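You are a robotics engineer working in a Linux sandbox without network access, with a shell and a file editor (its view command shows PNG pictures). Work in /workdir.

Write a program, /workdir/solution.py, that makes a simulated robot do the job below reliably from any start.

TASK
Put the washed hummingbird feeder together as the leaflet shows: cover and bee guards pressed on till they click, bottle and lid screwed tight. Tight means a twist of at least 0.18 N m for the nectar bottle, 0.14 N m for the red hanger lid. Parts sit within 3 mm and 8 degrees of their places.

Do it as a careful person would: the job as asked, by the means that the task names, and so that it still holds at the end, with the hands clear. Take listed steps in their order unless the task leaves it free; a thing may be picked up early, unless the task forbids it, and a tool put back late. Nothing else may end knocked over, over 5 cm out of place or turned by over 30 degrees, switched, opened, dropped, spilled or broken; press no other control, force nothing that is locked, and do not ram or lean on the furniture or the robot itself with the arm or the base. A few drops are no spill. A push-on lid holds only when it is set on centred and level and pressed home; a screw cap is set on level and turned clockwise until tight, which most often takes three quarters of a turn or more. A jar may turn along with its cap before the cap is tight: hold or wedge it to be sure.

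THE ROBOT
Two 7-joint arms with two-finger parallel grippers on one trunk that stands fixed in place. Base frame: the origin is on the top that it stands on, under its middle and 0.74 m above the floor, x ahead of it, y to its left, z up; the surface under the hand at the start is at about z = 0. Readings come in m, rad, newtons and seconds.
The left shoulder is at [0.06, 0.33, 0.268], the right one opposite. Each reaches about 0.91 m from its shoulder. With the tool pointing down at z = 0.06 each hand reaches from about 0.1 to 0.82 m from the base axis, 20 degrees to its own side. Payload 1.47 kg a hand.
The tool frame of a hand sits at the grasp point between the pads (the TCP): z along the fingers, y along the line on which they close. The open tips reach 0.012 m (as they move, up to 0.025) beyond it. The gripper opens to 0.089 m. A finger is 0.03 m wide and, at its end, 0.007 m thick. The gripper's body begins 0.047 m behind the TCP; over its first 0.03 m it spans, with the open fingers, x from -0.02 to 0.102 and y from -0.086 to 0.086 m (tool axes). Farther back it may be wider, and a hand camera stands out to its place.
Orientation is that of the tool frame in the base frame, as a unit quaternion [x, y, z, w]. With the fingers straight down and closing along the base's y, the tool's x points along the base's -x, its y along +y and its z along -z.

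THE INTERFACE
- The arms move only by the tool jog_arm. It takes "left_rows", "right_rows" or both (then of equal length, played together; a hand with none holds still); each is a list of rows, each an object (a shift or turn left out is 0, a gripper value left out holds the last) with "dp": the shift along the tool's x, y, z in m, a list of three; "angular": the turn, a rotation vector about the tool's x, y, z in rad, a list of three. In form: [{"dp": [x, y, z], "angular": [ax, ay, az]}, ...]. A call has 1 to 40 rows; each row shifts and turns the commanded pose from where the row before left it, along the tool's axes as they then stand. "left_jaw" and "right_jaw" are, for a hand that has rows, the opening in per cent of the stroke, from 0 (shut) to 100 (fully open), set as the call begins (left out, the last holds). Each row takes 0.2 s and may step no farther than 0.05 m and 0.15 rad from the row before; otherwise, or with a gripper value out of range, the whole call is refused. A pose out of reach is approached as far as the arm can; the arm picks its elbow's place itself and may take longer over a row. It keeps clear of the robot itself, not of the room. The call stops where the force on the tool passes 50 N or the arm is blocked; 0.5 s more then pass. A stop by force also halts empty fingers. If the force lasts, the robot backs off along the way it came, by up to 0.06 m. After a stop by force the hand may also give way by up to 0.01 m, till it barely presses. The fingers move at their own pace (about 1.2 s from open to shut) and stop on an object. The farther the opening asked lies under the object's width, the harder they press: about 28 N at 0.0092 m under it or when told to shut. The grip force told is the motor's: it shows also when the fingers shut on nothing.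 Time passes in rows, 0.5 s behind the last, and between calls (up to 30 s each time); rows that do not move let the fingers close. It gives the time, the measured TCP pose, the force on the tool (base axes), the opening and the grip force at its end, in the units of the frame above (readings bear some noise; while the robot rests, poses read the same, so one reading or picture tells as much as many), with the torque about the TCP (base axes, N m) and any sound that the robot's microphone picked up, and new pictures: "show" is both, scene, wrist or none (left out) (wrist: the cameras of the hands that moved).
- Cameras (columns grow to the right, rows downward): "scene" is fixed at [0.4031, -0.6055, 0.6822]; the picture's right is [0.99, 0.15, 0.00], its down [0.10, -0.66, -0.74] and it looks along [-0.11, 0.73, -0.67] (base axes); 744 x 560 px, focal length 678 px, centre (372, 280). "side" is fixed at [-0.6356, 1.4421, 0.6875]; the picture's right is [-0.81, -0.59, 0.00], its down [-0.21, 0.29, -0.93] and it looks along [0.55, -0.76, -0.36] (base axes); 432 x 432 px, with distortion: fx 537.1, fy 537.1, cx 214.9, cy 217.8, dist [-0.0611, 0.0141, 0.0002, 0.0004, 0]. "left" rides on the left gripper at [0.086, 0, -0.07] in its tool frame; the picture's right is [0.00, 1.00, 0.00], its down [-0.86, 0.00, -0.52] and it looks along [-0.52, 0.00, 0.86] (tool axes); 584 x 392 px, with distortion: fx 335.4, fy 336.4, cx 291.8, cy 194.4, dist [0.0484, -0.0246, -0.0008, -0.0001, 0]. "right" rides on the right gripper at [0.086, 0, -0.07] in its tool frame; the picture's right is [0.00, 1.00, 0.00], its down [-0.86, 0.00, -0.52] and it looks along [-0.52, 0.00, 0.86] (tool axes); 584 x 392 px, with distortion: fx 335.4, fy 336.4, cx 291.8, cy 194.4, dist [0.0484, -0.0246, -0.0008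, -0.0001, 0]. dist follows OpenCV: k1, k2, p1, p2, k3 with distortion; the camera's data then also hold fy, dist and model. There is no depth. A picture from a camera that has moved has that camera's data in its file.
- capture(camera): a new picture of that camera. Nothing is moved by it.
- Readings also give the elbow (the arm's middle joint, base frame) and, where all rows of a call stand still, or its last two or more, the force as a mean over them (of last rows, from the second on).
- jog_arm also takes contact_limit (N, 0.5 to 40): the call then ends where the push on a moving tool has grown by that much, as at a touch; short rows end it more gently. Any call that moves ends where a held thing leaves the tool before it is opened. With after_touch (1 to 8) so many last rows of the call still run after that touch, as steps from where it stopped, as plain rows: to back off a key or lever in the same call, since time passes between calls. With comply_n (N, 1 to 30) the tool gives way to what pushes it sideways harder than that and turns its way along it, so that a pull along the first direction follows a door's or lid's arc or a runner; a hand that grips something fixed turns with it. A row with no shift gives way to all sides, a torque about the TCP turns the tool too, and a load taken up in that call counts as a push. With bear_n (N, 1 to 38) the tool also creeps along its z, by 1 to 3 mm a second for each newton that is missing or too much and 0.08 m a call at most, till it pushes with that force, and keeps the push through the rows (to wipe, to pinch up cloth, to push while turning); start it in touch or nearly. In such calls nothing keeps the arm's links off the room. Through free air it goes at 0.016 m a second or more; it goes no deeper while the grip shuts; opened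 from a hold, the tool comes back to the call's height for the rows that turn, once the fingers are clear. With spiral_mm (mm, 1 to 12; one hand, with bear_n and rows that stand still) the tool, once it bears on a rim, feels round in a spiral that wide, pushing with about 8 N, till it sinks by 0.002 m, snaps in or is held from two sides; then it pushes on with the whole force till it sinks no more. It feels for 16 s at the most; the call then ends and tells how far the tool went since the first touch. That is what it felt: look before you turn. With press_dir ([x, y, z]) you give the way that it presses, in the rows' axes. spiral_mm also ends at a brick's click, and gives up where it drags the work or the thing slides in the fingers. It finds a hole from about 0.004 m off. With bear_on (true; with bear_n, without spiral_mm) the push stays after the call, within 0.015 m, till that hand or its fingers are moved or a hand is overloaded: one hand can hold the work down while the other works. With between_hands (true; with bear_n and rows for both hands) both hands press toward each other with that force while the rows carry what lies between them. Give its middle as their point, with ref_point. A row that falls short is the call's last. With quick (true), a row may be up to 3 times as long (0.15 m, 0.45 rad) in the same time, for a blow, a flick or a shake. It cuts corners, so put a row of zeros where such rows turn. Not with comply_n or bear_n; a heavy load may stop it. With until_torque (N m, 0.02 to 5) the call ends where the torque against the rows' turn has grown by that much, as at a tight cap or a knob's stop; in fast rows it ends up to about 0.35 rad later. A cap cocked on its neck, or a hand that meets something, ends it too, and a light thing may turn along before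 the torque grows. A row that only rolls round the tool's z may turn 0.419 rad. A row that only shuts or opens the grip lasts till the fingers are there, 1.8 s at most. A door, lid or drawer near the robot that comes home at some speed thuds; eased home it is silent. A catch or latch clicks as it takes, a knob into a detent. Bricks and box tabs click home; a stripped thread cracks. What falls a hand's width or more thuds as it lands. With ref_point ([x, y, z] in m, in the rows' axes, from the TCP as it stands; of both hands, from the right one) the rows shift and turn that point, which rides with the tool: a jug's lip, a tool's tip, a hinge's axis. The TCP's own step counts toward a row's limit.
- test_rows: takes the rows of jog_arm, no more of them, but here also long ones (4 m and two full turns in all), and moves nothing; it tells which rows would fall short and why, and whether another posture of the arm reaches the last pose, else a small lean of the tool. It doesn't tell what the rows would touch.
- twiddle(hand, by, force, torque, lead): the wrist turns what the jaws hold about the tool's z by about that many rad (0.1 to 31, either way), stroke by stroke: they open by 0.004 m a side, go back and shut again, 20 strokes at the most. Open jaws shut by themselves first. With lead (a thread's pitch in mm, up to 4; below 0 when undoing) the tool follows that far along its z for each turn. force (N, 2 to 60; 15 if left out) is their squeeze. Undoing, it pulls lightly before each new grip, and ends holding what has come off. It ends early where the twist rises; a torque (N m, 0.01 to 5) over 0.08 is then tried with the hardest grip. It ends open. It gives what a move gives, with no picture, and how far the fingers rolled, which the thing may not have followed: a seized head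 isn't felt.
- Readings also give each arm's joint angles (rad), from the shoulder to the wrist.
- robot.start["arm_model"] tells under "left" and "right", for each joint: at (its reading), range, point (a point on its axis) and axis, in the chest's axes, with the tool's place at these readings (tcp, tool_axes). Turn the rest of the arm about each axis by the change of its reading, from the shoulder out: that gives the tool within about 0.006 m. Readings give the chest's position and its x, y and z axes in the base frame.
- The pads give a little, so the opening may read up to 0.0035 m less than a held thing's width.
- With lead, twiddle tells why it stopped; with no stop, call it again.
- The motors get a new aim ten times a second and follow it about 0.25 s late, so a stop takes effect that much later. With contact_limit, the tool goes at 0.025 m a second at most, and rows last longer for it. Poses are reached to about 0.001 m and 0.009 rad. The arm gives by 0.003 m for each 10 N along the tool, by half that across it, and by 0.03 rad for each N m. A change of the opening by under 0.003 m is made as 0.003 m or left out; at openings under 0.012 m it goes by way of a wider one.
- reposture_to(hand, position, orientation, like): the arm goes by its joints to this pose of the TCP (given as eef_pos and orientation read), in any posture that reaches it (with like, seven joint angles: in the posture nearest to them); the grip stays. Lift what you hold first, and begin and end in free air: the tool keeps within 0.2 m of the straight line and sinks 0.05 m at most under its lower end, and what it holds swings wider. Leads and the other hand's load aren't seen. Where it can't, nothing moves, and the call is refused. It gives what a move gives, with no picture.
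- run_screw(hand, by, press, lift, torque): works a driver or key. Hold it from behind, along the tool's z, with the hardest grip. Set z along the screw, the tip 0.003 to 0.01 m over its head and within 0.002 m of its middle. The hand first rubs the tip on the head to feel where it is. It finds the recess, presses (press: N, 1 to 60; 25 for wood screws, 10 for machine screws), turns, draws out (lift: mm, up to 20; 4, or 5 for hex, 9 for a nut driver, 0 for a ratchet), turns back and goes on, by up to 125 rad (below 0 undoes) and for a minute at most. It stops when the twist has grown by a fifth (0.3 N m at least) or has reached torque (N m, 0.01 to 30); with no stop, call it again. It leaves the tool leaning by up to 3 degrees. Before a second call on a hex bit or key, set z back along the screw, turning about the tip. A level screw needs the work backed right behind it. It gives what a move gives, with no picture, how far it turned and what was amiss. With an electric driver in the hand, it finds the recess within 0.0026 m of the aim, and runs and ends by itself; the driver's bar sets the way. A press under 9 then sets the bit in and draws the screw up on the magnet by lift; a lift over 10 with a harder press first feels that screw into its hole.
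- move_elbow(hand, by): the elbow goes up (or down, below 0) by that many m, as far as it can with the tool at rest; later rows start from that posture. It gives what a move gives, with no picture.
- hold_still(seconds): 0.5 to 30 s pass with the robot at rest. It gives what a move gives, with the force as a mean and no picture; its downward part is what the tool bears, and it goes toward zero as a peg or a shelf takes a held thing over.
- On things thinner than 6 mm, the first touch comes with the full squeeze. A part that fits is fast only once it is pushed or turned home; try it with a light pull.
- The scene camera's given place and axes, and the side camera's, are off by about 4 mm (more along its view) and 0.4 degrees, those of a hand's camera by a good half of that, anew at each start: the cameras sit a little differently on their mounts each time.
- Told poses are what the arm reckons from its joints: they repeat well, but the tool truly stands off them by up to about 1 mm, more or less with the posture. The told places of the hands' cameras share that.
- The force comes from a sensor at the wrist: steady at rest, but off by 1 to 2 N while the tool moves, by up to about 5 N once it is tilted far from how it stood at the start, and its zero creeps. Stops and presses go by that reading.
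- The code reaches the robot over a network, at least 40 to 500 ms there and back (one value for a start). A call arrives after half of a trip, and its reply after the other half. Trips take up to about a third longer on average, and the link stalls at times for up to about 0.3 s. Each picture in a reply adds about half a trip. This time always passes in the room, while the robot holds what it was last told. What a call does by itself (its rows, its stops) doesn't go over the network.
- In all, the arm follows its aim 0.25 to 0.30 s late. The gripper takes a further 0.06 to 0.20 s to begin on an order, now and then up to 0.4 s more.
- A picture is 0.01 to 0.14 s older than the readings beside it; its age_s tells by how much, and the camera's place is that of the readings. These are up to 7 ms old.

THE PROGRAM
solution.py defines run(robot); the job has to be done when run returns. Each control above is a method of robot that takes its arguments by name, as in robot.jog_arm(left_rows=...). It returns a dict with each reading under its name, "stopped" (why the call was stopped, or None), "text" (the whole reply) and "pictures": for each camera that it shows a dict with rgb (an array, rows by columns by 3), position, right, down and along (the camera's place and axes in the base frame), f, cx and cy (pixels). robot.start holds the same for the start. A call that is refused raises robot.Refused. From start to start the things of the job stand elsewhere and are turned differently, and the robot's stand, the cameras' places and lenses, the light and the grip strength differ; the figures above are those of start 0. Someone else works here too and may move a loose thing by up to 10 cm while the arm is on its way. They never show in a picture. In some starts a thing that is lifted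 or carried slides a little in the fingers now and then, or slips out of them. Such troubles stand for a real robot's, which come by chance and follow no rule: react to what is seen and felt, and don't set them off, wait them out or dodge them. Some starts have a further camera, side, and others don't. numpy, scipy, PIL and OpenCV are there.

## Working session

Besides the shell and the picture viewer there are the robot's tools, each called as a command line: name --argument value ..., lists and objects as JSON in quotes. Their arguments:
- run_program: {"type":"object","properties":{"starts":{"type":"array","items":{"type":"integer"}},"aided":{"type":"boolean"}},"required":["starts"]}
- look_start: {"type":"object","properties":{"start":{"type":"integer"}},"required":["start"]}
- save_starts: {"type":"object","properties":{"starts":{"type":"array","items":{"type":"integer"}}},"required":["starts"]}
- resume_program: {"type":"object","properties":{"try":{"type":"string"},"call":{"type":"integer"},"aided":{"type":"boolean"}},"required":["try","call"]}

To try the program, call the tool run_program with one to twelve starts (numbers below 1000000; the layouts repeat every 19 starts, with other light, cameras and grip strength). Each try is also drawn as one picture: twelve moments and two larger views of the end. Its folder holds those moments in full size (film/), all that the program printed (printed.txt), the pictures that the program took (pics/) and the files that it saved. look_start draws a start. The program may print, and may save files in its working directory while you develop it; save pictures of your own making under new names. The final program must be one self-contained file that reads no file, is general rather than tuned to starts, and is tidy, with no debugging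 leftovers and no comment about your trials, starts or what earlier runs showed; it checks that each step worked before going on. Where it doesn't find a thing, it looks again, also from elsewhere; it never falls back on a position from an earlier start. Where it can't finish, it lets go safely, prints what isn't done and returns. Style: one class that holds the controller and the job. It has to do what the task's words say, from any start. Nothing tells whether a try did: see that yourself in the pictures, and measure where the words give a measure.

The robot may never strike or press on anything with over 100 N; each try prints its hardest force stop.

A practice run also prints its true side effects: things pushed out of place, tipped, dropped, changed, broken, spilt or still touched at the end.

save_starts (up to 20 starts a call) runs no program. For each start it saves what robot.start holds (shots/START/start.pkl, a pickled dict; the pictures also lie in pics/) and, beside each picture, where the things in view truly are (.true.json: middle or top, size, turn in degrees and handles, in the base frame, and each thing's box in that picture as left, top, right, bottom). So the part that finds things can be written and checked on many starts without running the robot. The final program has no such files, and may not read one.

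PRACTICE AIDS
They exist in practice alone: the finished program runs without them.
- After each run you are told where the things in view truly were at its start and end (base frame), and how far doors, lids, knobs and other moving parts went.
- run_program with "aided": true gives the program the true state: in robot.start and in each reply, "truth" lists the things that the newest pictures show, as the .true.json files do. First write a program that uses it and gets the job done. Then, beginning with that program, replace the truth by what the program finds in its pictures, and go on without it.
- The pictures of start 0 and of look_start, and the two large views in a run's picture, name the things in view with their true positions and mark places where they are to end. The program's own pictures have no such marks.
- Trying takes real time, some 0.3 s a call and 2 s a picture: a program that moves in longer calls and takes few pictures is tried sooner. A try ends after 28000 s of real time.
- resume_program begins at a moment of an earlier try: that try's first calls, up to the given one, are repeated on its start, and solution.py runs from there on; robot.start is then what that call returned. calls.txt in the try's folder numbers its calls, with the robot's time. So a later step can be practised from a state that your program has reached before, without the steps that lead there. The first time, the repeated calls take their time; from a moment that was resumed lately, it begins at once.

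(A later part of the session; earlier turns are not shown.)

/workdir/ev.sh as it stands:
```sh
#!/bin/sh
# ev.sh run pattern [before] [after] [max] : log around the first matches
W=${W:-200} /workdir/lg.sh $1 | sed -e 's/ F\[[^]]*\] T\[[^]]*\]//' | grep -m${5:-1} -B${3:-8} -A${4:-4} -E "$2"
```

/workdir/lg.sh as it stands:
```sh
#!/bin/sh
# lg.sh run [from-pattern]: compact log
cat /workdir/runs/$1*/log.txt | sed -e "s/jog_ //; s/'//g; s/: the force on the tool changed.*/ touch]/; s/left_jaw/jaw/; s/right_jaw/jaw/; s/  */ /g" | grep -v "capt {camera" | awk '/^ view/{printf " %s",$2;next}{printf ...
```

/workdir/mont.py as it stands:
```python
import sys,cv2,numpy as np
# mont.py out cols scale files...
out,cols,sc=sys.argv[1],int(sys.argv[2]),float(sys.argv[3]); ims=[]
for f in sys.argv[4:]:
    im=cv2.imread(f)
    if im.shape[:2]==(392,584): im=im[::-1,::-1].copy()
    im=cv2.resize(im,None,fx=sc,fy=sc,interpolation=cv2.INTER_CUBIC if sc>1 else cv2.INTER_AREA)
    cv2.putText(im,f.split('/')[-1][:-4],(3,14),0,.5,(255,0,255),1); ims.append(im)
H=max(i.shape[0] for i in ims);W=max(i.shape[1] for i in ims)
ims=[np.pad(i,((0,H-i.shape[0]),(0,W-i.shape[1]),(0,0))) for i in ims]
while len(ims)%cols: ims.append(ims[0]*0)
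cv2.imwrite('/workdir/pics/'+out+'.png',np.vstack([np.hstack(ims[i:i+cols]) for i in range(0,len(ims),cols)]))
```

```bash
cd /workdir && ./ev.sh 026_start18 "REFUSED" 14 75 1 | cut -c1-170
```

```text
 attach guard [287.7 199.9 45.4] r[ 0. 0. 70.] true-own [-0.7 0.1 1.6] yaw 8.0 tilt 0
288 t623 {jaw: 27.0} r [287.6 200.5 73.3] yaw-1 z[-0.1 0. ] gap24.0/0.1 
289 t624 r [287.9 200.8 89.3] yaw-1 z[-0.1 0.1] gap24.0/0.0 
290 t626 r [287.6 200.3 81.5] yaw-1 z[-0.1 0. ] gap24.0/0.1 
291 t627 r [287.9 200.7 75.3] yaw-1 z[ 0.3 -0.2] gap24.0/0.1 
292 t628 {jaw: 0.0} r [287.8 200.7 75.3] yaw-1 z[ 0.3 -0.2] gap14.9/27.9 
293 t631 {bear_n: 18} r [288.6 202.7 74. ] yaw-1 z[0.6 0.2] gap14.9/28.1 [heard: snap]
294 t632 {jaw: 27.0} r [288.6 202.7 74.2] yaw-1 z[0.6 0.1] gap23.5/0.1 
295 t634 r [287.8 200. 131.5] yaw-1 z[0.5 0.2] gap23.5/0.1 
296 t636 {jaw: 100.0} r [287.9 200.2 131.5] yaw-1 z[0.6 0.2] gap88.8/0.0 
297 t638 r [287.9 200.2 131.5] yaw-1 z[0.6 0.2] gap88.8/0.1  v094
 feeder cover [329.8 202.2 22. ] r[ 0. 0. -1.4] true-own [-0.8 -0.2 -0. ] yaw -46.0 tilt 0 v095
299 t642 repo r [223.1 77.5 343. ] yaw24 z[4.6 9.2] gap88.8/0.0 q[ 1.1 -0.28 0.08 2.05 0.01 1.19 0.78] 
300 t643 repo r [148.9 -89.9 408.4] yaw48 z[ 7.4 18.2] gap88.8/0.0 q[ 1.18 -1.01 0.03 2.38 0.02 1.42 0.37] 
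REFUSED reposture_to it found no way there; nothing moved [ 1.25 -1.73 0. 2.7 -0. 1.66 0. ] [ 0.1 -0.209 0.356]
301 t645 repo r [ 119.5 -160.2 392.4] yaw60 z[ 8.7 22.6] gap88.8/0.1 q[ 1.21 -1.37 0.01 2.54 0.01 1.54 0.18] 
302 t648 repo r [ 100.2 -209.1 356. ] yaw72 z[ 9. 27.1] gap88.8/0.1 q[-0.21 -1.69 -0.05 2.61 0.55 2.09 -1.15] 
303 t649 r [ 100.2 -209.1 356. ] yaw72 z[ 8.9 27.2] gap88.8/0.0  v096
 NEW true guard v096 right [ 84.4 -243.2 5. ] q0.85 s1.00 c30 blur6
304 t652 repo r [ 100.9 -209.3 475.9] yaw72 z[ 8.9 27. ] gap88.8/0.0 q[-0.22 -1.34 -0.04 2.17 0.58 2.17 -1.12] 
305 t654 repo r [ 203.3 -487.5 416.9] yaw-14 z[17.1 4. ] gap88.8/0.0 q[-1.1 -0.92 -0.05 2.24 0.27 1.74 -0.81] 
306 t657 repo r [-103.9 -616.2 300.6] yaw-87 z[0.1 0.1] gap88.8/0.1 q[-2.02 -0.51 -0.05 2.31 -0.03 1.35 -0.54] 
307 t660 repo l [491.3 318.4 259.8] yaw-64 z[ 11.3 -29.1] gap12.0/0.0 q[-0.22 -0.22 -0.02 2.28 0.65 1.1 -1.64] 
308 t661 repo l [418.6 -60. 207. ] yaw-97 z[ -6. -45.9] gap12.0/0.1 q[ 0.58 0.07 -0.01 2.25 1.31 0.86 -2.06] 
REFUSED reposture_to it found no way there; nothing moved [ 1.39 0.35 0. 2.21 1.95 0.61 -2.48] [ 0.09 -0.233 0.088]
309 t663 repo l [ 274.8 -186.3 156.4] yaw-109 z[-15.7 -45.3] gap12.0/0.1 q[ 0.94 0.21 0.04 2.23 1.62 0.72 -2.26] 
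REFUSED reposture_to it found no way there; nothing moved [ 1.39 0.35 0. 2.21 1.95 0.61 -2.48] [ 0.09 -0.233 0.088]
310 t664 repo l [ 184.8 -220.5 123.3] yaw-115 z[-19.9 -43.5] gap12.0/0.1 q[ 1.14 0.28 0.04 2.22 1.78 0.66 -2.38] 
REFUSED reposture_to it found no way there; nothing moved [ 1.39 0.35 0. 2.21 1.95 0.61 -2.48] [ 0.09 -0.233 0.088]
311 t666 repo l [ 137.6 -229.6 105.8] yaw-117 z[-21.6 -42.4] gap12.0/0.0 q[ 1.2 0.32 0.1 2.22 1.87 0.62 -2.44] 
REFUSED reposture_to it found no way there; nothing moved [ 1.39 0.35 0. 2.21 1.95 0.61 -2.48] [ 0.09 -0.233 0.088]
## Setback in placing guard 4 of 4: it found no way there; nothing moved
312 t667 {jaw: 27.0} l [ 137.6 -229.5 105.6] yaw-117 z[-21.7 -42.3] gap24.0/0.0 
313 t669 {jaw: 100.0} l [ 137.6 -229.5 105.5] yaw-117 z[-21.7 -42.3] gap88.8/0.2 
314 t671 l [ 90.1 -233.3 88.1] yaw-120 z[-23.6 -40.5] gap88.8/0.0  v097
 measure guard [ 84. -245.1 0. ] r[ 0. 0. -5.9] true-own [-0. 0.1 0. ] yaw -125.0 tilt 0
315 t674 {jaw: 33.75} l [ 93.7 -235.3 89.9] yaw-120 z[-23. -40.9] gap30.5/1.1 
316 t675 l [ 88. -234.5 63. ] yaw-120 z[-23.4 -40.6] gap30.0/0.6 ["left hand out of reach, approached as far as the arm can: row 3 (row 3: the arm would meet the ro
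317 t676 l [ 87.5 -235. 58.3] yaw-116 z[-20.2 -42.4] gap30.0/0.1 
318 t678 l [ 89.1 -235.8 58.2] yaw-115 z[-19.9 -42.5] gap30.0/0.0 
319 t679 l [ 88.8 -235.2 55.2] yaw-115 z[-19.9 -42.5] gap30.0/0.1 
320 t682 {contact_limit: 6} l [ 89.3 -235.5 27.1] yaw-115 z[-19.9 -42.5] gap30.0/0.0 
321 t683 {jaw: 0.0} l [ 89.2 -235.5 27.2] yaw-115 z[-19.9 -42.5] gap14.9/28.0 
322 t684 l [ 89.2 -235.5 27.2] yaw-115 z[-19.9 -42.5] gap14.9/28.1  v099
323 t686 l [ 89. -235.4 31.2] yaw-115 z[-20. -42.5] gap14.9/27.3 ["left hand out of reach, approached as far as the arm can: row 1 (row 1: the arm would meet th
 inhand guard steady 0.80
 hold guard [ 84.5 -245.3 4. ] r[-0.1 0. -3.8] true-own [-0.5 0.3 -0. ] yaw -125.0 tilt 0
324 t694 repo l [ 283.8 -210. 86.5] yaw-112 z[-17.7 -43.5] gap14.9/27.8 q[ 1. 0.45 -0.02 2.09 1.65 0.75 -2.37] 
325 t696 l [ 284.1 -209.4 87.1] yaw-112 z[-17.7 -43.5] gap14.9/27.5  v101
 inhand guard steady 0.36
 hold guard [ 280.1 -219.5 59.9] r[-0.2 -0. -0.9] true-own [-0.1 0.5 0.1] yaw -122.0 tilt 0
326 t698 l [ 284. -210.4 47.3] yaw-112 z[-17.6 -43.5] gap14.9/27.8 
327 t701 {contact_limit: 3} l [ 283.7 -210.8 27.1] yaw-112 z[-17.8 -43.5] gap14.9/27.8 ["stopped in row 13 (left hand) touch]
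328 t703 {jaw: 33.75} l [ 283.6 -210.7 27. ] yaw-112 z[-17.8 -43.5] gap30.0/0.0 
329 t704 l [ 283.4 -210.3 87. ] yaw-112 z[-17.7 -43.5] gap30.0/0.1 
330 t706 repo l [ 239.3 -216.7 78.5] yaw-119 z[-24.5 -19.5] gap30.0/0.1 q[ 1.1 0.51 -0.01 1.88 0.83 0.82 -1.51] 
331 t708 repo l [ 279.6 -221.1 87.1] yaw-105 z[-0.3 0. ] gap30.0/0.2 q[ 1.21 0.57 -0.03 1.68 0.02 0.9 -0.66] 
332 t710 {jaw: 100.0} l [ 280.1 -221.1 87.1] yaw-105 z[-0.3 0. ] gap88.8/0.1 
333 t712 l [ 280.1 -221.1 87.1] yaw-105 z[-0.3 0. ] gap88.8/0.0  v102
 measure guard [ 279.8 -220.8 0. ] r[ 0. 0. -15.9] true-own [0.2 0.8 0. ] yaw -122.0 tilt 0
334 t714 {jaw: 33.75} l [ 280.1 -221.1 87. ] yaw-105 z[-0.3 0. ] gap30.0/0.1 
335 t716 l [ 279.6 -221. 53.3] yaw-105 z[-0.3 0. ] gap30.0/0.0  v103
336 t718 l [ 279.7 -221. 49.3] yaw-100 z[-0.2 -0.1] gap30.0/0.1 
337 t720 {contact_limit: 6} l [ 279.9 -220.6 26.7] yaw-100 z[-0.2 -0.1] gap30.0/0.1 
338 t722 {jaw: 0.0} l [ 279.9 -220.7 26.7] yaw-100 z[-0.2 -0.1] gap14.9/27.4 
339 t723 l [ 279.9 -220.7 26.7] yaw-100 z[-0.2 -0.1] gap14.9/27.8  v104
340 t726 l [ 279.6 -221.2 86.8] yaw-100 z[-0.2 -0.1] gap14.9/28.0  v105
 inhand guard steady 0.36
 hold guard [ 279.4 -221.5 60.1] r[ -0.1 -0. -11. ] true-own [-0.4 0.5 -0.1] yaw -122.0 tilt 0
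341 t728 repo l [357.7 -28. 128. ] yaw-96 z[-0.6 -0.1] gap14.9/27.9 q[ 0.87 0.12 0. 2.2 0.01 0.82 -0.8 ] 
342 t730 repo l [328.4 161.6 114.8] yaw-91 z[-0.2 0.1] gap14.9/27.7 q[ 0.56 -0.33 0. 2.73 0. 0.75 -1.04] 
343 t732 l [329.4 161.5 115. ] yaw-92 z[-0.3 0.2] gap14.9/27.9  v106
 inhand guard steady 0.17
 hold guard [329.2 161.3 88.3] r[ 0.2 0. -2.3] true-own [-0.2 0.7 -0.3] yaw -113.0 tilt 0
 feeder cover [329.8 201.8 22. ] r[ 0. 0. -1.5] true-own [-0.8 0.2 -0. ] yaw -46.0 tilt 0
344 t734 l [328.9 160.9 87.5] yaw-92 z[-0.3 0.2] gap14.9/28.1 
345 t736 {contact_limit: 2.5} l [329.1 160.7 76.9] yaw-92 z[-0.3 0.2] gap14.9/27.9 ["stopped in row 8 (left hand) touch]
346 t738 {contact_limit: 2.5} l [329.1 160.9 73.1] yaw-92 z[-0.4 0.1] gap14.9/27.8 ["stopped in row 4 (left hand) touch]
347 t739 {jaw: 27.0} l [329.2 160.8 73.1] yaw-92 z[-0.3 0.2] gap24.0/0.1 
 attach guard [328.7 160.8 45.4] r[ 0. 0. -2.3] true-own [0.3 0.2 1.6] yaw -113.0 tilt 0
348 t740 {jaw: 27.0} l [329.2 160.8 73.1] yaw-92 z[-0.3 0.2] gap24.0/0.1 
349 t742 l [329. 161.1 88.9] yaw-92 z[-0. -0.2] gap24.0/0.1 
350 t743 l [328.8 161.2 81.7] yaw-92 z[ 0.1 -0.1] gap24.0/0.0 
351 t744 l [329.5 160.7 74.7] yaw-92 z[ 0.1 -0.1] gap24.0/0.1 
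352 t745 {jaw: 0.0} l [329.5 160.7 74.8] yaw-92 z[ 0.1 -0.1] gap14.9/28.6 
353 t748 {bear_n: 18} l [330.9 159.4 73.6] yaw-92 z[ 0.2 -0.3] gap14.9/27.8 [heard: snap]
354 t750 {jaw: 27.0} l [330.8 159.5 73.6] yaw-92 z[ 0.2 -0.3] gap24.0/0.0 
355 t751 l [328.9 160. 135.4] yaw-92 z[-0.2 0. ] gap24.0/0.1 
356 t753 {jaw: 100.0} l [329. 159.9 135.2] yaw-92 z[-0.2 0. ] gap88.3/0.0 
357 t755 l [329. 159.9 135.2] yaw-92 z[-0.2 0. ] gap88.3/0.0  v107
```

```bash
cd /workdir && grep -h "NEW" runs/026*/log.txt | awk '{print $2,$3,$5}' | sort | uniq -c; grep "NEW FALSE" runs/026*/log.txt | sed 's/runs.026_start//; s/.log.txt://' | cut -c1-120 | head -90
```

```text
     16 FALSE bottle None
      5 FALSE bottle right
      8 FALSE flower None
      1 FALSE flower right
      8 FALSE guard None
      4 FALSE guard right
      3 FALSE lid None
      8 FALSE seal None
      5 FALSE seal left
      4 FALSE seal right
     11 true basin None
      1 true basin left
      1 true basin right
     10 true bottle None
      1 true bottle right
     10 true cover None
      2 true cover left
      1 true cover right
     44 true flower None
      5 true flower left
     46 true guard None
     11 true guard left
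      5 true guard right
      9 true lid None
      3 true lid right
      7 true perch None
      5 true perch left
     15 true seal None
      3 true seal right
18   NEW FALSE bottle v016 right [ 249.3 -412.5   28. ] q0.45 s0.53 c3 blur6
18   NEW FALSE flower v020 right [ 487.3 -191.4    5. ] q0.70 s0.73 c38 blur7
18   NEW FALSE seal v028 right [ 193.9 -196.1    5. ] q0.48 s1.00 c11 blur7
201   NEW FALSE bottle v002 None [ 242.  -175.2   28. ] q0.57 s0.52 c11 blur15
201   NEW FALSE flower v002 None [544.  346.1   5. ] q1.00 s1.00 c107 blur20
201   NEW FALSE flower v002 None [531.3 430.7   5. ] q1.00 s1.00 c107 blur21
201   NEW FALSE flower v009 None [544.  346.1   5. ] q1.00 s1.00 c107 blur20
201   NEW FALSE seal v011 None [352.9 487.2   5. ] q0.47 s1.00 c17 blur20
201   NEW FALSE seal v011 None [413.8 453.8   5. ] q0.53 s1.00 c17 blur20
202   NEW FALSE guard v002 None [ 318.7 -899.2    5. ] q0.55 s1.00 c10 blur29
202   NEW FALSE guard v002 None [ 308.6 -812.2    5. ] q1.00 s1.00 c19 blur28
202   NEW FALSE guard v002 None [  418.6 -1015.7     5. ] q0.50 s1.00 c24 blur31
202   NEW FALSE seal v005 None [ 603.5 -985.6    5. ] q0.73 s0.55 c77 blur31
202   NEW FALSE lid v007 None [ 410. -915.    5.] q0.85 s1.00 c17 blur30
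202   NEW FALSE seal v010 left [174.1 425.8   5. ] q0.50 s0.73 c8 blur6
202   NEW FALSE bottle v011 None [ 349.3 -803.9   28. ] q0.46 s1.00 c4 blur29
202   NEW FALSE bottle v014 right [ 745.2 -514.9   28. ] q0.48 s0.53 c7 blur7
202   NEW FALSE guard v017 None [  418.7 -1019.7     5. ] q0.55 s1.00 c25 blur31
202   NEW FALSE bottle v018 right [346.  289.8  28. ] q0.48 s0.60 c17 blur8
202   NEW FALSE bottle v020 right [ 296.1 -537.4   28. ] q0.46 s0.51 c3 blur5
202   NEW FALSE seal v024 left [174.7 425.9   5. ] q0.50 s1.00 c7 blur6
202   NEW FALSE guard v032 right [ 381.2 -952.4    5. ] q0.50 s1.00 c18 blur7
202   NEW FALSE seal v032 right [ 404.2 -957.9    5. ] q0.46 s0.95 c8 blur7
202   NEW FALSE seal v032 right [ 216.7 -939.     5. ] q0.48 s1.00 c13 blur7
202   NEW FALSE lid v033 None [ 409.5 -914.2    5. ] q0.80 s1.00 c17 blur30
202   NEW FALSE bottle v033 None [ 340.7 -818.3   28. ] q0.47 s1.00 c5 blur28
202   NEW FALSE guard v033 None [ 308.7 -812.4    5. ] q1.00 s1.00 c20 blur28
202   NEW FALSE guard v036 right [ 422.3 -934.9    5. ] q0.50 s1.00 c12 blur7
202   NEW FALSE guard v037 None [ 302. -810.    5.] q0.95 s1.00 c18 blur28
202   NEW FALSE lid v039 None [ 409.4 -905.2    5. ] q0.70 s1.00 c18 blur29
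202   NEW FALSE bottle v039 None [ 348.5 -756.6   28. ] q0.48 s1.00 c5 blur28
202   NEW FALSE bottle v040 right [ 751.9 -569.9   28. ] q0.50 s0.77 c4 blur7
202   NEW FALSE guard v040 right [ 377.2 -961.7    5. ] q0.50 s1.00 c12 blur6
202   NEW FALSE guard v040 right [ 411.6 -849.5    5. ] q0.50 s1.00 c9 blur6
202   NEW FALSE guard v041 None [ 308.8 -812.9    5. ] q1.00 s1.00 c19 blur28
202   NEW FALSE bottle v043 None [ 267.6 -802.6   28. ] q0.46 s1.00 c4 blur29
202   NEW FALSE guard v043 None [  418.9 -1016.9     5. ] q0.50 s1.00 c25 blur31
202   NEW FALSE seal v043 None [  611.2 -1020.      5. ] q0.60 s1.00 c22 blur31
202   NEW FALSE seal v126 None [  616.1 -1040.2     5. ] q0.70 s1.00 c14 blur31
203   NEW FALSE seal v008 left [ 289.9 -126.     5. ] q0.54 s0.88 c12 blur7
205   NEW FALSE seal v006 right [755.8  41.1   5. ] q0.47 s1.00 c11 blur6
206   NEW FALSE bottle v002 None [ 753.2 -525.7   28. ] q0.46 s0.53 c2 blur21
206   NEW FALSE flower v009 None [467.7 -71.9   5. ] q0.71 s1.00 c42 blur19
206   NEW FALSE seal v011 None [320.  617.4   5. ] q0.80 s0.77 c12 blur20
207   NEW FALSE bottle v002 None [ 782.1 -704.    28. ] q0.51 s1.00 c4 blur24
207   NEW FALSE bottle v002 None [ 596.8 -750.6   28. ] q0.48 s0.52 c3 blur24
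207   NEW FALSE bottle v009 None [ 330.5 -707.1   28. ] q0.53 s0.62 c3 blur24
207   NEW FALSE seal v011 None [232.1 329.3   5. ] q0.47 s1.00 c20 blur14
208   NEW FALSE flower v002 None [ 504.9 -196.8    5. ] q0.70 s0.77 c60 blur19
208   NEW FALSE seal v002 None [444.3 333.6   5. ] q0.69 s0.84 c20 blur20
208   NEW FALSE bottle v104 None [444.1 203.   28. ] q0.56 s0.58 c19 blur19
208   NEW FALSE bottle v118 None [ 317.8 -309.6   28. ] q0.47 s0.58 c18 blur18
208   NEW FALSE bottle v126 None [ 458.  -122.5   28. ] q0.53 s0.58 c18 blur19
209   NEW FALSE flower v002 None [408.7   2.5   5. ] q0.75 s1.00 c41 blur18
209   NEW FALSE seal v006 left [616.9 342.8   5. ] q0.52 s0.60 c7 blur7
210   NEW FALSE seal v003 left [288.  573.7   5. ] q0.45 s0.74 c6 blur6
210   NEW FALSE bottle v009 None [-16.7 485.2  28. ] q0.55 s0.57 c19 blur23
210   NEW FALSE flower v011 None [ 441.1 -235.4    5. ] q0.74 s1.00 c58 blur23
210   NEW FALSE bottle v013 None [206.8 341.4  28. ] q0.45 s0.79 c9 blur22
210   NEW FALSE bottle v022 None [136.9 380.3  28. ] q0.58 s0.55 c18 blur22
210   NEW FALSE flower v022 None [ 441.1 -235.3    5. ] q0.71 s1.00 c62 blur23
211   NEW FALSE bottle v019 None [684.1 657.2  28. ] q0.70 s0.51 c18 blur22
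```

```bash
cd /workdir && python3 mont.py a 2 1.0 runs/026_start201/v002.png runs/026_start202/v002.png && ./ev.sh 026_start201 "no longer" 22 6 1 | cut -c1-170;  ./ev.sh 026_start204 "no longer" 22 6 1 | cut -c1-170
```

```text
195 t412 repo r [206.6 188.3 115. ] yaw-44 z[ 0.1 -0. ] gap30.4/16.6 q[ 1.29 0.36 0.01 1.92 -0.01 0.87 2.06] 
196 t414 r [206.9 188.9 114.7] yaw-44 z[ 0.1 -0. ] gap30.4/15.9  v065
 inhand flower steady 0.39
 hold flower [207. 188.7 87.9] r[ 0.1 -0. 45.9] true-own [0. 0.3 0.1] yaw 136.0 tilt 0
 feeder cover [238.8 159.9 22. ] r[ 0. 0. -43.4] true-own [-0.8 0.1 0. ] yaw -178.0 tilt 0
197 t416 r [208.5 188.1 87.7] yaw-44 z[ 0.1 -0. ] gap30.4/16.7 
198 t420 {contact_limit: 2.5} r [209.1 188.9 61. ] yaw-44 z[ 0.1 -0. ] gap30.4/16.5 ["stopped in row 15 (right hand) touch]
199 t421 {jaw: 43.87} r [209.2 188.9 60.9] yaw-44 z[ 0.1 -0. ] gap39.6/0.0 
 attach flower [209. 188. 34.] r[ 0. 0. 45.9] true-own [-0. 1. 0.] yaw 136.0 tilt 0
200 t423 r [209.1 188.6 130.8] yaw-44 z[ 0. -0.] gap39.6/0.0 
201 t424 {jaw: 100.0} r [209.2 188.8 130.8] yaw-44 z[ 0. -0.] gap88.9/0.0 
202 t426 r [209.2 188.8 130.8] yaw-44 z[ 0. -0.] gap88.9/0.0  v066
 feeder cover [239. 160.4 22. ] r[ 0. 0. -43.5] true-own [-1. -0.4 0. ] yaw -178.0 tilt 0
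203 t430 repo r [479.6 -95.1 208.7] yaw-69 z[ 0.1 -0.3] gap88.9/0.1 q[ 0.54 0.06 -0.03 2.03 -0. 1.06 1.71] 
204 t432 repo r [ 453.8 -437.6 265.4] yaw-94 z[-0.2 -0.2] gap88.9/0.1 q[-0.27 -0.23 0. 2.17 -0. 1.2 1.37] 
205 t434 repo r [ 225.2 -614.5 299.6] yaw-119 z[0.2 0.1] gap88.9/0.0 q[-1.02 -0.51 -0.02 2.31 -0. 1.34 1.03] 
206 t437 repo l [290.3 850.6 268.7] yaw-210 z[ 0.2 -0.2] gap45.5/0.1 q[-1.12 0.32 -0.05 1.51 0.02 1.31 1.44] 
207 t439 repo l [507.5 420.2 87.5] yaw-210 z[0.1 0.1] gap45.5/0.1 q[-0.26 0.17 0.06 2.28 -0.02 0.69 2.42] 
208 t440 {jaw: 100.0} l [507.6 420.6 87.5] yaw-210 z[ 0.2 -0.1] gap88.4/0.0 
209 t442 l [507.6 420.6 87.5] yaw-210 z[ 0.2 -0.1] gap88.4/0.0  v067
 NEW true flower v067 left [527.3 326.7 5. ] q0.91 s0.67 c72 blur3
 FORGET flower [508.3 420.5 0. ] r[ 0. 0. 23.4]
## Setback in placing flower 4 of 4: the flower is no longer where it was
210 t445 repo l [526.7 327.7 86.5] yaw-219 z[-0. -0.1] gap88.4/0.1 q[-0.04 0.2 0.05 2.23 -0.01 0.71 2.48] 
211 t447 l [527.6 326.8 86.6] yaw-219 z[-0. -0.1] gap88.4/0.1  v068
 measure flower [527.5 326.9 0. ] r[ 0. 0. 14.4] true-own [0.5 0.1 0. ] yaw -112.0 tilt 0
212 t450 {jaw: 51.74} l [527.6 326.9 86.6] yaw-220 z[-0. -0.1] gap46.4/0.0 
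213 t452 l [527.1 326.9 50. ] yaw-220 z[-0. -0.1] gap46.4/0.0  v069
214 t453 l [527.3 326.8 45.9] yaw-220 z[-0. -0.1] gap46.4/0.2 
80 t177 {jaw: 29.25} l [408.2 205.2 27. ] yaw-50 z[-0.1 0. ] gap30.3/18.2 
81 t178 l [408.2 205.2 27. ] yaw-50 z[-0.1 0. ] gap30.3/18.9  v029
82 t181 l [407.1 205.5 86.8] yaw-50 z[-0.1 0. ] gap30.3/18.6  v030
 inhand flower steady 0.56
 hold flower [407.2 205.6 59.8] r[ 0. -0. 76.3] true-own [-0.2 0.4 0.2] yaw 166.0 tilt 0
83 t183 repo l [399. 49.8 114.3] yaw-132 z[-0. 0.1] gap30.3/18.1 q[ 0.62 0.07 0.07 2.32 -0.01 0.76 -1.61] 
84 t185 l [399. 50.3 115.1] yaw-132 z[0. 0.] gap30.3/18.8  v031
 inhand flower steady 0.27
 hold flower [399.1 50.2 88.1] r[-0.1 -0. -6. ] true-own [ 0.9 0.8 -0.1] yaw 84.0 tilt 0
 feeder cover [370.7 19.7 22. ] r[ 0. 0. -42.1] true-own [ 0.3 0.3 -0. ] yaw -87.0 tilt 0
85 t187 l [397.9 50.1 87.5] yaw-132 z[0. 0.] gap30.3/18.7 
86 t190 {contact_limit: 2.5} l [397.9 49.9 61.3] yaw-132 z[0. 0.] gap30.3/18.9 ["stopped in row 15 (left hand) touch]
87 t192 {jaw: 43.87} l [397.9 49.9 61.2] yaw-132 z[0. 0.] gap39.6/0.0 
 attach flower [398.2 50.2 34. ] r[ 0. 0. -6.] true-own [ 0.8 -0.2 0. ] yaw 84.0 tilt 0
88 t194 l [397.9 49.6 131.6] yaw-132 z[ 0. -0.1] gap39.6/0.0 
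89 t195 {jaw: 100.0} l [398.1 50.1 131.3] yaw-132 z[0. 0.] gap88.8/0.1 
90 t197 l [398.1 50.1 131.3] yaw-132 z[0. 0.] gap88.8/0.0  v032
 feeder cover [370.7 19.7 22. ] r[ 0. 0. -42.] true-own [ 0.3 0.3 -0. ] yaw -87.0 tilt 0
91 t200 repo l [151.4 42.6 86.7] yaw-98 z[0. 0.2] gap88.8/0.0 q[ 0.81 -0.35 0.49 2.81 0.27 0.66 -0.64] 
92 t202 l [151.7 42.3 86.8] yaw-98 z[-0.1 0.1] gap88.8/0.1  v033
 NEW true flower v033 left [213.8 68.1 5. ] q0.95 s0.98 c57 blur2
 FORGET flower [151.5 42.3 0. ] r[ 0. 0. 28.1]
## Setback in placing flower 3 of 4: the flower is no longer where it was
93 t204 l [151.8 42.8 147.3] yaw-98 z[0. 0.] gap88.8/0.1 
 CLOSE left leaf/wall -11.8 other 164.3 [ 0.83 -0.52 0.43 2.73 0.27 0.91 -0.66]
94 t206 repo l [213.9 67.8 86.5] yaw-64 z[-0.3 0. ] gap88.8/0.0 q[ 0.64 -0.33 0.43 2.8 0.23 0.65 -0.25] 
95 t207 l [213.7 67.6 86.6] yaw-64 z[-0.1 0.1] gap88.8/0.1  v034
 measure flower [214.1 68.3 0. ] r[ 0. 0. 26.3] true-own [-0.1 -0.3 0. ] yaw -172.0 tilt 0
96 t210 {jaw: 51.74} l [213.9 67.7 86.6] yaw-64 z[-0.1 0.1] gap45.5/0.1 
```

View /workdir/pics/a.png

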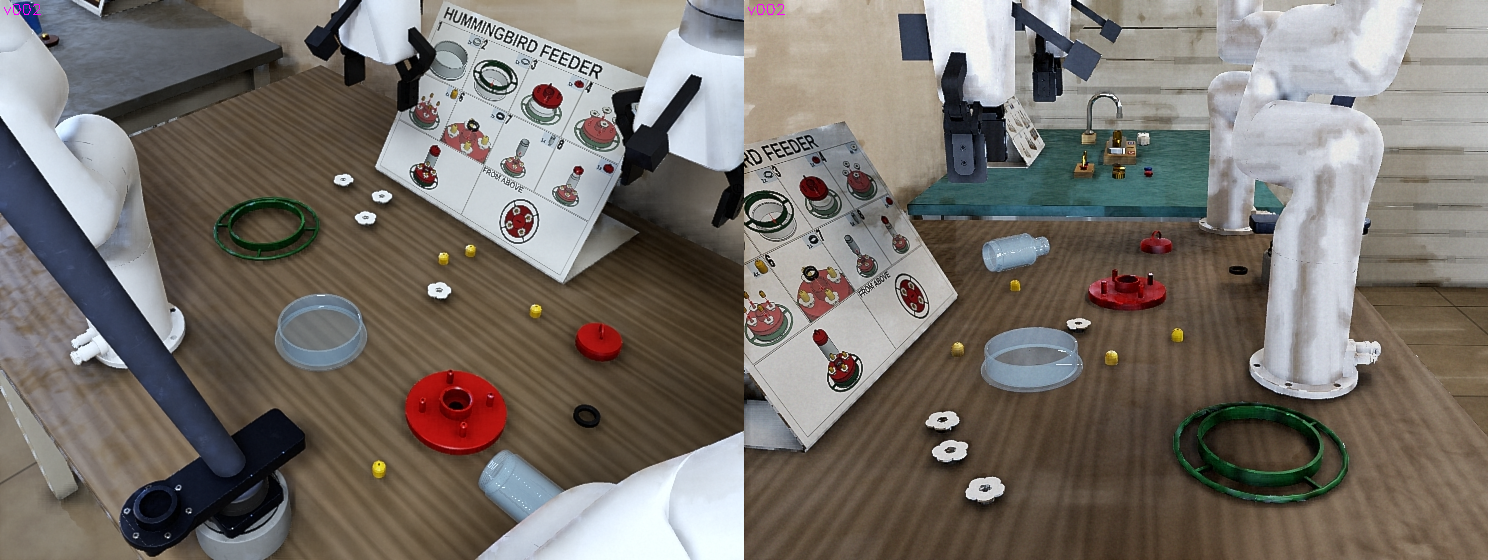

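```bash
cd /workdir && W=150 ./lg.sh 026_start202 | sed -e 's/ F\[[^]]*\] T\[[^]]*\]//' | grep -E "NEW true|survey|FORGET|leaflet" | head -60; grep -c "" runs/026*/calls.txt; grep -H "cpu" runs/026*/log.txt; for r in runs/026*; do grep -m1 -B1 "^leaflet" $r/log.txt | head -1 | cut -c1-30; grep -m1 -B12 "^leaflet" $r/log.txt | grep -E "^[0-9]+ t" | tail -1 | cut -c1-12; done
```

```text
 NEW true cover v002 None [277.1 84.7 5. ] q0.97 s1.00 c18 blur18
 NEW true lid v002 None [ 224.7 -154.7 5. ] q0.89 s1.00 c20 blur21
 NEW true perch v002 None [144.1 497.2 5. ] q0.73 s0.81 c15 blur14
 NEW true basin v002 None [391.5 330.2 5. ] q0.74 s1.00 c25 blur15
 NEW true bottle v002 None [474.5 -46.7 28. ] q0.98 s1.00 c24 blur20
 NEW true flower v002 None [443.5 522.4 5. ] q0.97 s1.00 c120 blur13
 NEW true flower v002 None [398.6 580. 5. ] q0.83 s1.00 c113 blur13
 NEW true flower v002 None [465.2 468.1 5. ] q0.86 s1.00 c103 blur14
 NEW true flower v002 None [343.5 216.5 5. ] q0.97 s1.00 c100 blur16
 NEW true guard v002 None [209.2 243.4 5. ] q1.00 s1.00 c36 blur16
 NEW true guard v002 None [455.4 60.7 5. ] q1.00 s1.00 c36 blur18
 NEW true guard v002 None [295.1 313.7 5. ] q0.90 s1.00 c23 blur15
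 NEW true seal v002 None [ 89.2 -30.3 5. ] q1.00 s1.00 c48 blur19
 NEW true guard v003 left [486.1 286.2 5. ] q1.00 s1.00 c40 blur5 v005
 FORGET guard [ 419.2 -1016.4 0. ] r[ 0. 0. -0.9]
 FORGET seal [174.1 425.8 0. ] r[0. 0. 0.]
 FORGET bottle [388.4 240.6 28. ] r[-38.5 -83.9 -38.5]
 FORGET guard [ 418.6 -1016.7 0. ] r[ 0. 0. -1.]
 FORGET seal [174.7 425.9 0. ] r[0. 0. 0.]
 FORGET bottle [ 347.8 -819. 28. ] r[-70.1 -68.8 -70.1]
 FORGET bottle [ 361.1 -537.6 28. ] r[ -0.2 -90. -0.2] v031
 FORGET guard [ 308.6 -803.4 0. ] r[0. 0. 0.1]
 FORGET lid [ 409.6 -915.3 0. ] r[0. 0. 1.3] v033
 FORGET bottle [ 810.2 -514.6 28. ] r[ 0.2 -90. 0.2] v035
 FORGET guard [ 381.2 -952.4 0. ] r[0. 0. 2.1]
 FORGET lid [ 409.5 -914.2 0. ] r[0. 0. 1.1]
 FORGET bottle [ 359.3 -724.8 28. ] r[ 57.8 -75.9 57.8]
 FORGET guard [ 301.9 -808.8 0. ] r[0. 0. 0.9] v037
 FORGET seal [ 611.4 -1023.5 0. ] r[0. 0. 0.]
 FORGET guard [ 308.6 -803.5 0. ] r[0. 0. 0.5] v041
leaflet [653.6 288. 0. ] r[ -0. -0. -96.7] (array([1., 0., 0.]), np.float64(0.7827872198351754))
 survey trust0.94 blur6 cover [271. 73.8 0. ] r[0. 0. 0.] true-own [1. 0.2 0. ] yaw -106.0 tilt 0
 survey trust0.94 blur6 lid [ 217.7 -173.4 0. ] r[0. 0. 5.4] true-own [0.3 0.4 0. ] yaw -148.0 tilt 0
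 survey trust0.89 blur6 perch [141.5 491.8 0. ] r[0. 0. 0.] true-own [-1.5 0.2 -1. ] yaw 78.0 tilt 0
 survey trust0.83 blur7 basin [386. 322.8 0. ] r[0. 0. 0.] true-own [1. 0.2 0. ] yaw -172.0 tilt 0
 survey trust0.93 blur5 bottle [ 419.7 -100.9 28. ] r[-104.1 -37.9 -104.1] true-own [ 0.4 -1.1 -0. ] yaw -135.0 tilt 90
 survey trust0.96 blur6 flower [438.5 515.8 0. ] r[ 0. 0. 76.5] true-own [0.5 1.2 0. ] yaw 22.0 tilt 0
 survey trust0.96 blur6 flower [393.6 573.6 0. ] r[ 0. 0. 30.9] true-own [0.4 0.4 0. ] yaw 121.0 tilt 0
 survey trust0.95 blur6 flower [460.2 461.4 0. ] r[ 0. 0. 29.9] true-own [0.8 0.6 0. ] yaw -167.0 tilt 0
 survey trust0.95 blur6 flower [337.7 208.7 0. ] r[ 0. 0. 46.9] true-own [ 0.3 -0.7 0. ] yaw -151.0 tilt 0
 survey trust0.94 blur6 guard [202.9 235.2 0. ] r[ 0. 0. -4.] true-own [ 1.1 -0.2 0. ] yaw 59.0 tilt 0
 survey trust0.93 blur6 guard [450.2 50.6 0. ] r[0. 0. 1.3] true-own [-0.2 -0.6 0. ] yaw 177.0 tilt 0
 survey trust0.93 blur7 guard [289.6 305.4 0. ] r[0. 0. 5.4] true-own [ 1.4 -0.4 0. ] yaw 122.0 tilt 0
 survey trust0.86 blur5 seal [ 81.1 -46.8 0. ] r[0. 0. 0.] true-own [0.9 0.8 0. ] yaw 142.0 tilt 0
 survey trust0.95 blur7 guard [485.6 287. 0. ] r[0. 0. 2.8] true-own [ 1.4 -0. 0. ] yaw -120.0 tilt 0
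 survey trust0.60 blur6 seal [ 215.8 -936.9 0. ] r[0. 0. 0.] true-own [-133.8 890.9 0. ] yaw 142.0 tilt 0
 FORGET seal [279.5 -39.6 0. ] r[ 0. -0. -0.2]
 FORGET seal [ 215.8 -936.9 0. ] r[0. 0. 0.]
 NEW true seal v126 None [316.4 2.9 5. ] q0.92 s0.83 c43 blur19
runs/026_start18/calls.txt:524
runs/026_start201/calls.txt:502
runs/026_start202/calls.txt:546
runs/026_start203/calls.txt:533
runs/026_start204/calls.txt:436
runs/026_start205/calls.txt:444
runs/026_start206/calls.txt:395
runs/026_start207/calls.txt:410
runs/026_start208/calls.txt:677
runs/026_start209/calls.txt:387
runs/026_start210/calls.txt:445
runs/026_start211/calls.txt:436
runs/026_start18/log.txt:cpu 113.060648018
runs/026_start201/log.txt:cpu 76.323577069
runs/026_start202/log.txt:cpu 181.04461201
runs/026_start203/log.txt:cpu 70.75269649500001
runs/026_start204/log.txt:cpu 77.21920880500001
runs/026_start205/log.txt:cpu 78.777245521
runs/026_start206/log.txt:cpu 83.680886567
runs/026_start207/log.txt:cpu 62.801051592
runs/026_start208/log.txt:cpu 136.102344618
runs/026_start209/log.txt:cpu 50.567742051
runs/026_start210/log.txt:cpu 80.28844633899999
runs/026_start211/log.txt:cpu 71.938084558
   FORGET bottle [ 188.  -390.
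53 t146 jog_
   view v014
16 t46 jog_ 
   view v044
83 t247 jog_
   view v012
19 t47 jog_ 
   view v008
8 t28 jog_  
   view v016
22 t61 jog_ 
   NEW true perch v016 left [2
23 t62 jog_ 
   view v012
15 t42 jog_ 
   view v030
53 t151 jog_
   FORGET seal [616.9 342.8   
10 t28 jog_ 
   FORGET flower [ 439.2 -235.
26 t73 jog_ 
   view v020
30 t80 jog_ 
```

```bash
cd /workdir && grep "##" runs/026*/log.txt | sed 's/runs.026_start//; s/.log.txt:##//' | cut -c1-130; for s in 201 202 203; do echo == $s; ./ev.sh 026_start$s "seal slipped" 9 0 2 | cut -c1-190; done
```

```text
18 Setback in placing flower 2 of 4: the flower has moved
18 Setback in placing flower 2 of 4: the flower is no longer where it was
18 Setback in placing guard 3 of 4: the fingers did not get hold of the guard
18 Setback in placing guard 4 of 4: it found no way there; nothing moved
18 Setback in placing lid 1 of 1: the lid has slid in the fingers
18 The feeder is put together.
201 Setback in placing cover 1 of 1: the cover has slid in the fingers
201 Setback in placing flower 4 of 4: the flower is no longer where it was
201 Setback in placing seal 1 of 1: the seal slipped out of the right hand
201 The feeder is put together.
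202 Setback in placing seal 1 of 1: the seal slipped out of the left hand
202 Setback in placing seal 1 of 1: the seal does not show where it was
202 The feeder is put together.
203 Setback in placing flower 1 of 4: the flower has slid in the fingers
203 Setback in placing flower 4 of 4: the flower does not go into its place
203 Setback in placing guard 1 of 4: the guard has slid in the fingers
203 Setback in placing seal 1 of 1: the seal slipped out of the left hand
203 Setback in placing seal 1 of 1: the seal slipped out of the left hand
203 The feeder is put together.
204 Setback in placing flower 3 of 4: the flower is no longer where it was
204 The feeder is put together.
205 The feeder is put together.
206 Setback in placing guard 3 of 4: the guard slipped out of the left hand
206 Setback in placing guard 4 of 4: the guard slipped out of the left hand
206 Setback in placing guard 4 of 4: it found no way there; nothing moved
206 Setback in placing guard 4 of 4: it found no way there; nothing moved
206 Setback in placing guard 4 of 4: it found no way there; nothing moved
206 Setback in placing guard 4 of 4: it found no way there; nothing moved
206 Not done: placing guard 4 of 4, placing seal 1 of 1, placing bottle 1 of 1, screwing the bottle tight, placing lid 1 of 1, scr
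207 Setback in placing cover 1 of 1: the cover has moved
207 Setback in placing cover 1 of 1: the cover is no longer where it was
207 The feeder is put together.
208 Setback in placing flower 3 of 4: the flower has slid in the fingers
208 Setback in placing guard 2 of 4: the guard slipped out of the left hand
208 Setback in placing guard 2 of 4: it found no way there; nothing moved
208 Setback in placing guard 2 of 4: the guard is out of reach
208 Setback in placing guard 3 of 4: it found no way there; nothing moved
208 Setback in placing guard 3 of 4: the guard slipped out of the left hand
208 Setback in placing bottle 1 of 1: the bottle does not go into its place
208 The feeder is put together.
209 The feeder is put together.
210 Setback in placing basin 1 of 1: the basin slipped out of the left hand
210 Setback in placing guard 4 of 4: the guard has slid in the fingers
210 The feeder is put together.
211 The feeder is put together.
== 201
350 t730 r [ 382.6 -167.2 44.9] yaw-135 z[-0. 0.1] gap45.1/0.1  v104
351 t732 r [ 381.9 -166.5 40.6] yaw-135 z[-0. 0.1] gap45.1/0.1 
352 t734 {contact_limit: 6} r [ 381.9 -167.1 26.6] yaw-135 z[-0. 0.1] gap45.1/0.1 
353 t736 {jaw: 0.0} r [ 382.1 -166.8 27.3] yaw-135 z[-0.1 0.2] gap15.2/27.9 
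354 t737 r [ 382.1 -166.8 27.3] yaw-135 z[-0.1 0.2] gap15.2/27.7  v105
355 t740 r [ 381.9 -167.1 86.9] yaw-135 z[-0. 0.1] gap15.2/28.2  v106
 inhand seal steady 0.32
 hold seal [ 381.9 -167.1 59.6] r[-0.1 0. -0.1] true-own [0.1 0.1 0.4] yaw 31.0 tilt 0
 FORGET seal [ 382.2 -166.8 0. ] r[0. 0. 0.]
## Setback in placing seal 1 of 1: the seal slipped out of the right hand
== 202
368 t826 l [279.3 -39.3 45.1] yaw-240 z[-0.1 -0.1] gap45.2/0.1  v122
369 t828 l [279.3 -39.2 41.4] yaw-240 z[-0.2 -0.1] gap45.2/0.0 
370 t830 {contact_limit: 6} l [279.5 -39.5 26.6] yaw-240 z[-0.2 -0.1] gap45.2/0.0 
371 t831 {jaw: 0.0} l [279.4 -39.6 27.4] yaw-240 z[-0.1 -0.2] gap15.2/28.2 
372 t833 l [279.4 -39.6 27.4] yaw-240 z[-0.1 -0.2] gap15.2/27.8  v123
373 t835 l [279.4 -39.6 86.6] yaw-240 z[-0.2 -0.1] gap15.2/27.8  v124
 inhand seal steady 0.29
 hold seal [279.3 -39.7 59.2] r[-0. 0. -0.2] true-own [ 0.7 -0.3 -0.2] yaw 136.0 tilt 0
 FORGET seal [279.5 -39.6 0. ] r[ 0. -0. -0.2]
## Setback in placing seal 1 of 1: the seal slipped out of the left hand
== 203
349 t648 l [753.2 -11.5 90.2] yaw15 z[20.5 5.4] gap88.8/0.1  v102
 measure seal [751.6 -11. 0. ] r[0. 0. 0.] true-own [-0.6 0. 0. ] yaw -76.0 tilt 0
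350 t650 {jaw: 50.62} l [753.5 -10.6 90. ] yaw15 z[20.5 5.4] gap44.8/0.1 
351 t652 l [753.3 -10.4 48.6] yaw15 z[20.7 5.5] gap44.8/0.1  v103
352 t654 l [753.9 -10.8 44.4] yaw15 z[20.6 5.4] gap44.8/0.1 
353 t655 {contact_limit: 6} l [753.6 -10.7 30.4] yaw15 z[20.6 5.4] gap44.8/0.0 
354 t657 {jaw: 0.0} l [753.7 -11. 31.2] yaw15 z[20.6 5.4] gap15.6/27.8 
355 t658 l [753.7 -11. 31.2] yaw15 z[20.6 5.4] gap15.6/27.6  v104
 FORGET seal [751.8 -11. 0. ] r[0. 0. 0.]
## Setback in placing seal 1 of 1: the seal slipped out of the left hand
--
376 t693 l [ 600. -100.5 86.9] yaw15 z[ 0. -0.1] gap88.8/0.0  v111
 measure seal [ 600.4 -100. 0. ] r[ 0. -0. -0.] true-own [-0.4 -1. 0. ] yaw 30.0 tilt 180
377 t695 {jaw: 50.62} l [600.5 -99.7 86.9] yaw15 z[ 0. -0.1] gap44.4/0.1 
378 t697 l [600.6 -99.7 45. ] yaw15 z[ 0. -0.1] gap44.4/0.0  v112
379 t698 l [600.5 -99.7 41. ] yaw15 z[ 0. -0.1] gap44.4/0.1 
380 t700 {contact_limit: 6} l [600.4 -99.6 26.9] yaw15 z[ 0. -0.1] gap44.4/0.1 
381 t702 {jaw: 0.0} l [ 600.7 -100. 28. ] yaw15 z[ 0. -0.1] gap15.2/27.6 
382 t703 l [ 600.8 -100. 28. ] yaw15 z[ 0. -0.1] gap15.2/28.2  v113
 FORGET seal [ 600.6 -100.1 0. ] r[ 0. -0. -0.]
## Setback in placing seal 1 of 1: the seal slipped out of the left hand
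```

```bash
cd /workdir && grep -h "## Setback" runs/02[3-6]*/log.txt | sed 's/.*: //; s/the \(left\|right\) hand/hand/' | sort | uniq -c | sort -rn; ls -d runs/02[3-6]* | wc -l; grep "## Setback.*\(slipped\|slid\)" runs/02[3-6]*/log.txt | sed 's/runs.//; s/.log.txt:.*: the//; s/ out of.*//; s/ in the fing.*//' | awk '{a[$1]=a[$1]" "$2"-"$NF} END{for(k in a) print k, a[k]}' | sort; ls runs/026_start202/ | grep -v "^v" ; cat runs/026_start202/printed.txt | tail -20
```

```text
     11 the feeder is not to be seen
     10 the flower has slid in the fingers
      8 it found no way there; nothing moved
      6 the guard is out of reach
      5 the seal slipped out of hand
      5 the lid is no longer where it was
      5 the lid does not get lined up with its place
      4 the guard slipped out of hand
      4 the guard has slid in the fingers
      4 the flower is no longer where it was
      3 the seal does not show where it was
      3 the lid has slid in the fingers
      3 no lid is to be seen
      2 the lid slipped out of hand
      2 the lid does not sit in its place
      2 the flower has moved
      2 the cover is no longer where it was
      2 the cover has moved
      2 the bottle does not go into its place
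      1 the seal is no longer where it was
      1 the flower does not go into its place
      1 the fingers did not get hold of the seal
      1 the fingers did not get hold of the guard
      1 the cover has slid in the fingers
      1 the basin slipped out of hand
27
025_start10  flower-slid guard-slid guard-slid seal-slipped
025_start101  flower-slid flower-slid
025_start103  flower-slid lid-slipped
025_start104  lid-slid
025_start109  flower-slid
025_start16  flower-slid flower-slid lid-slid lid-slipped
025_start18  flower-slid
026_start18  lid-slid
026_start201  cover-slid seal-slipped
026_start202  seal-slipped
026_start203  flower-slid guard-slid seal-slipped seal-slipped
026_start206  guard-slipped guard-slipped
026_start208  flower-slid guard-slipped guard-slipped
026_start210  basin-slipped guard-slid
calls.txt
film
film.png
log.txt
pics
printed.txt
solution.py
state373.pkl
state379.pkl
state545.pkl
Setback in placing seal 1 of 1: the seal slipped out of the left hand
Setback in placing seal 1 of 1: the seal does not show where it was
The feeder is put together.
```

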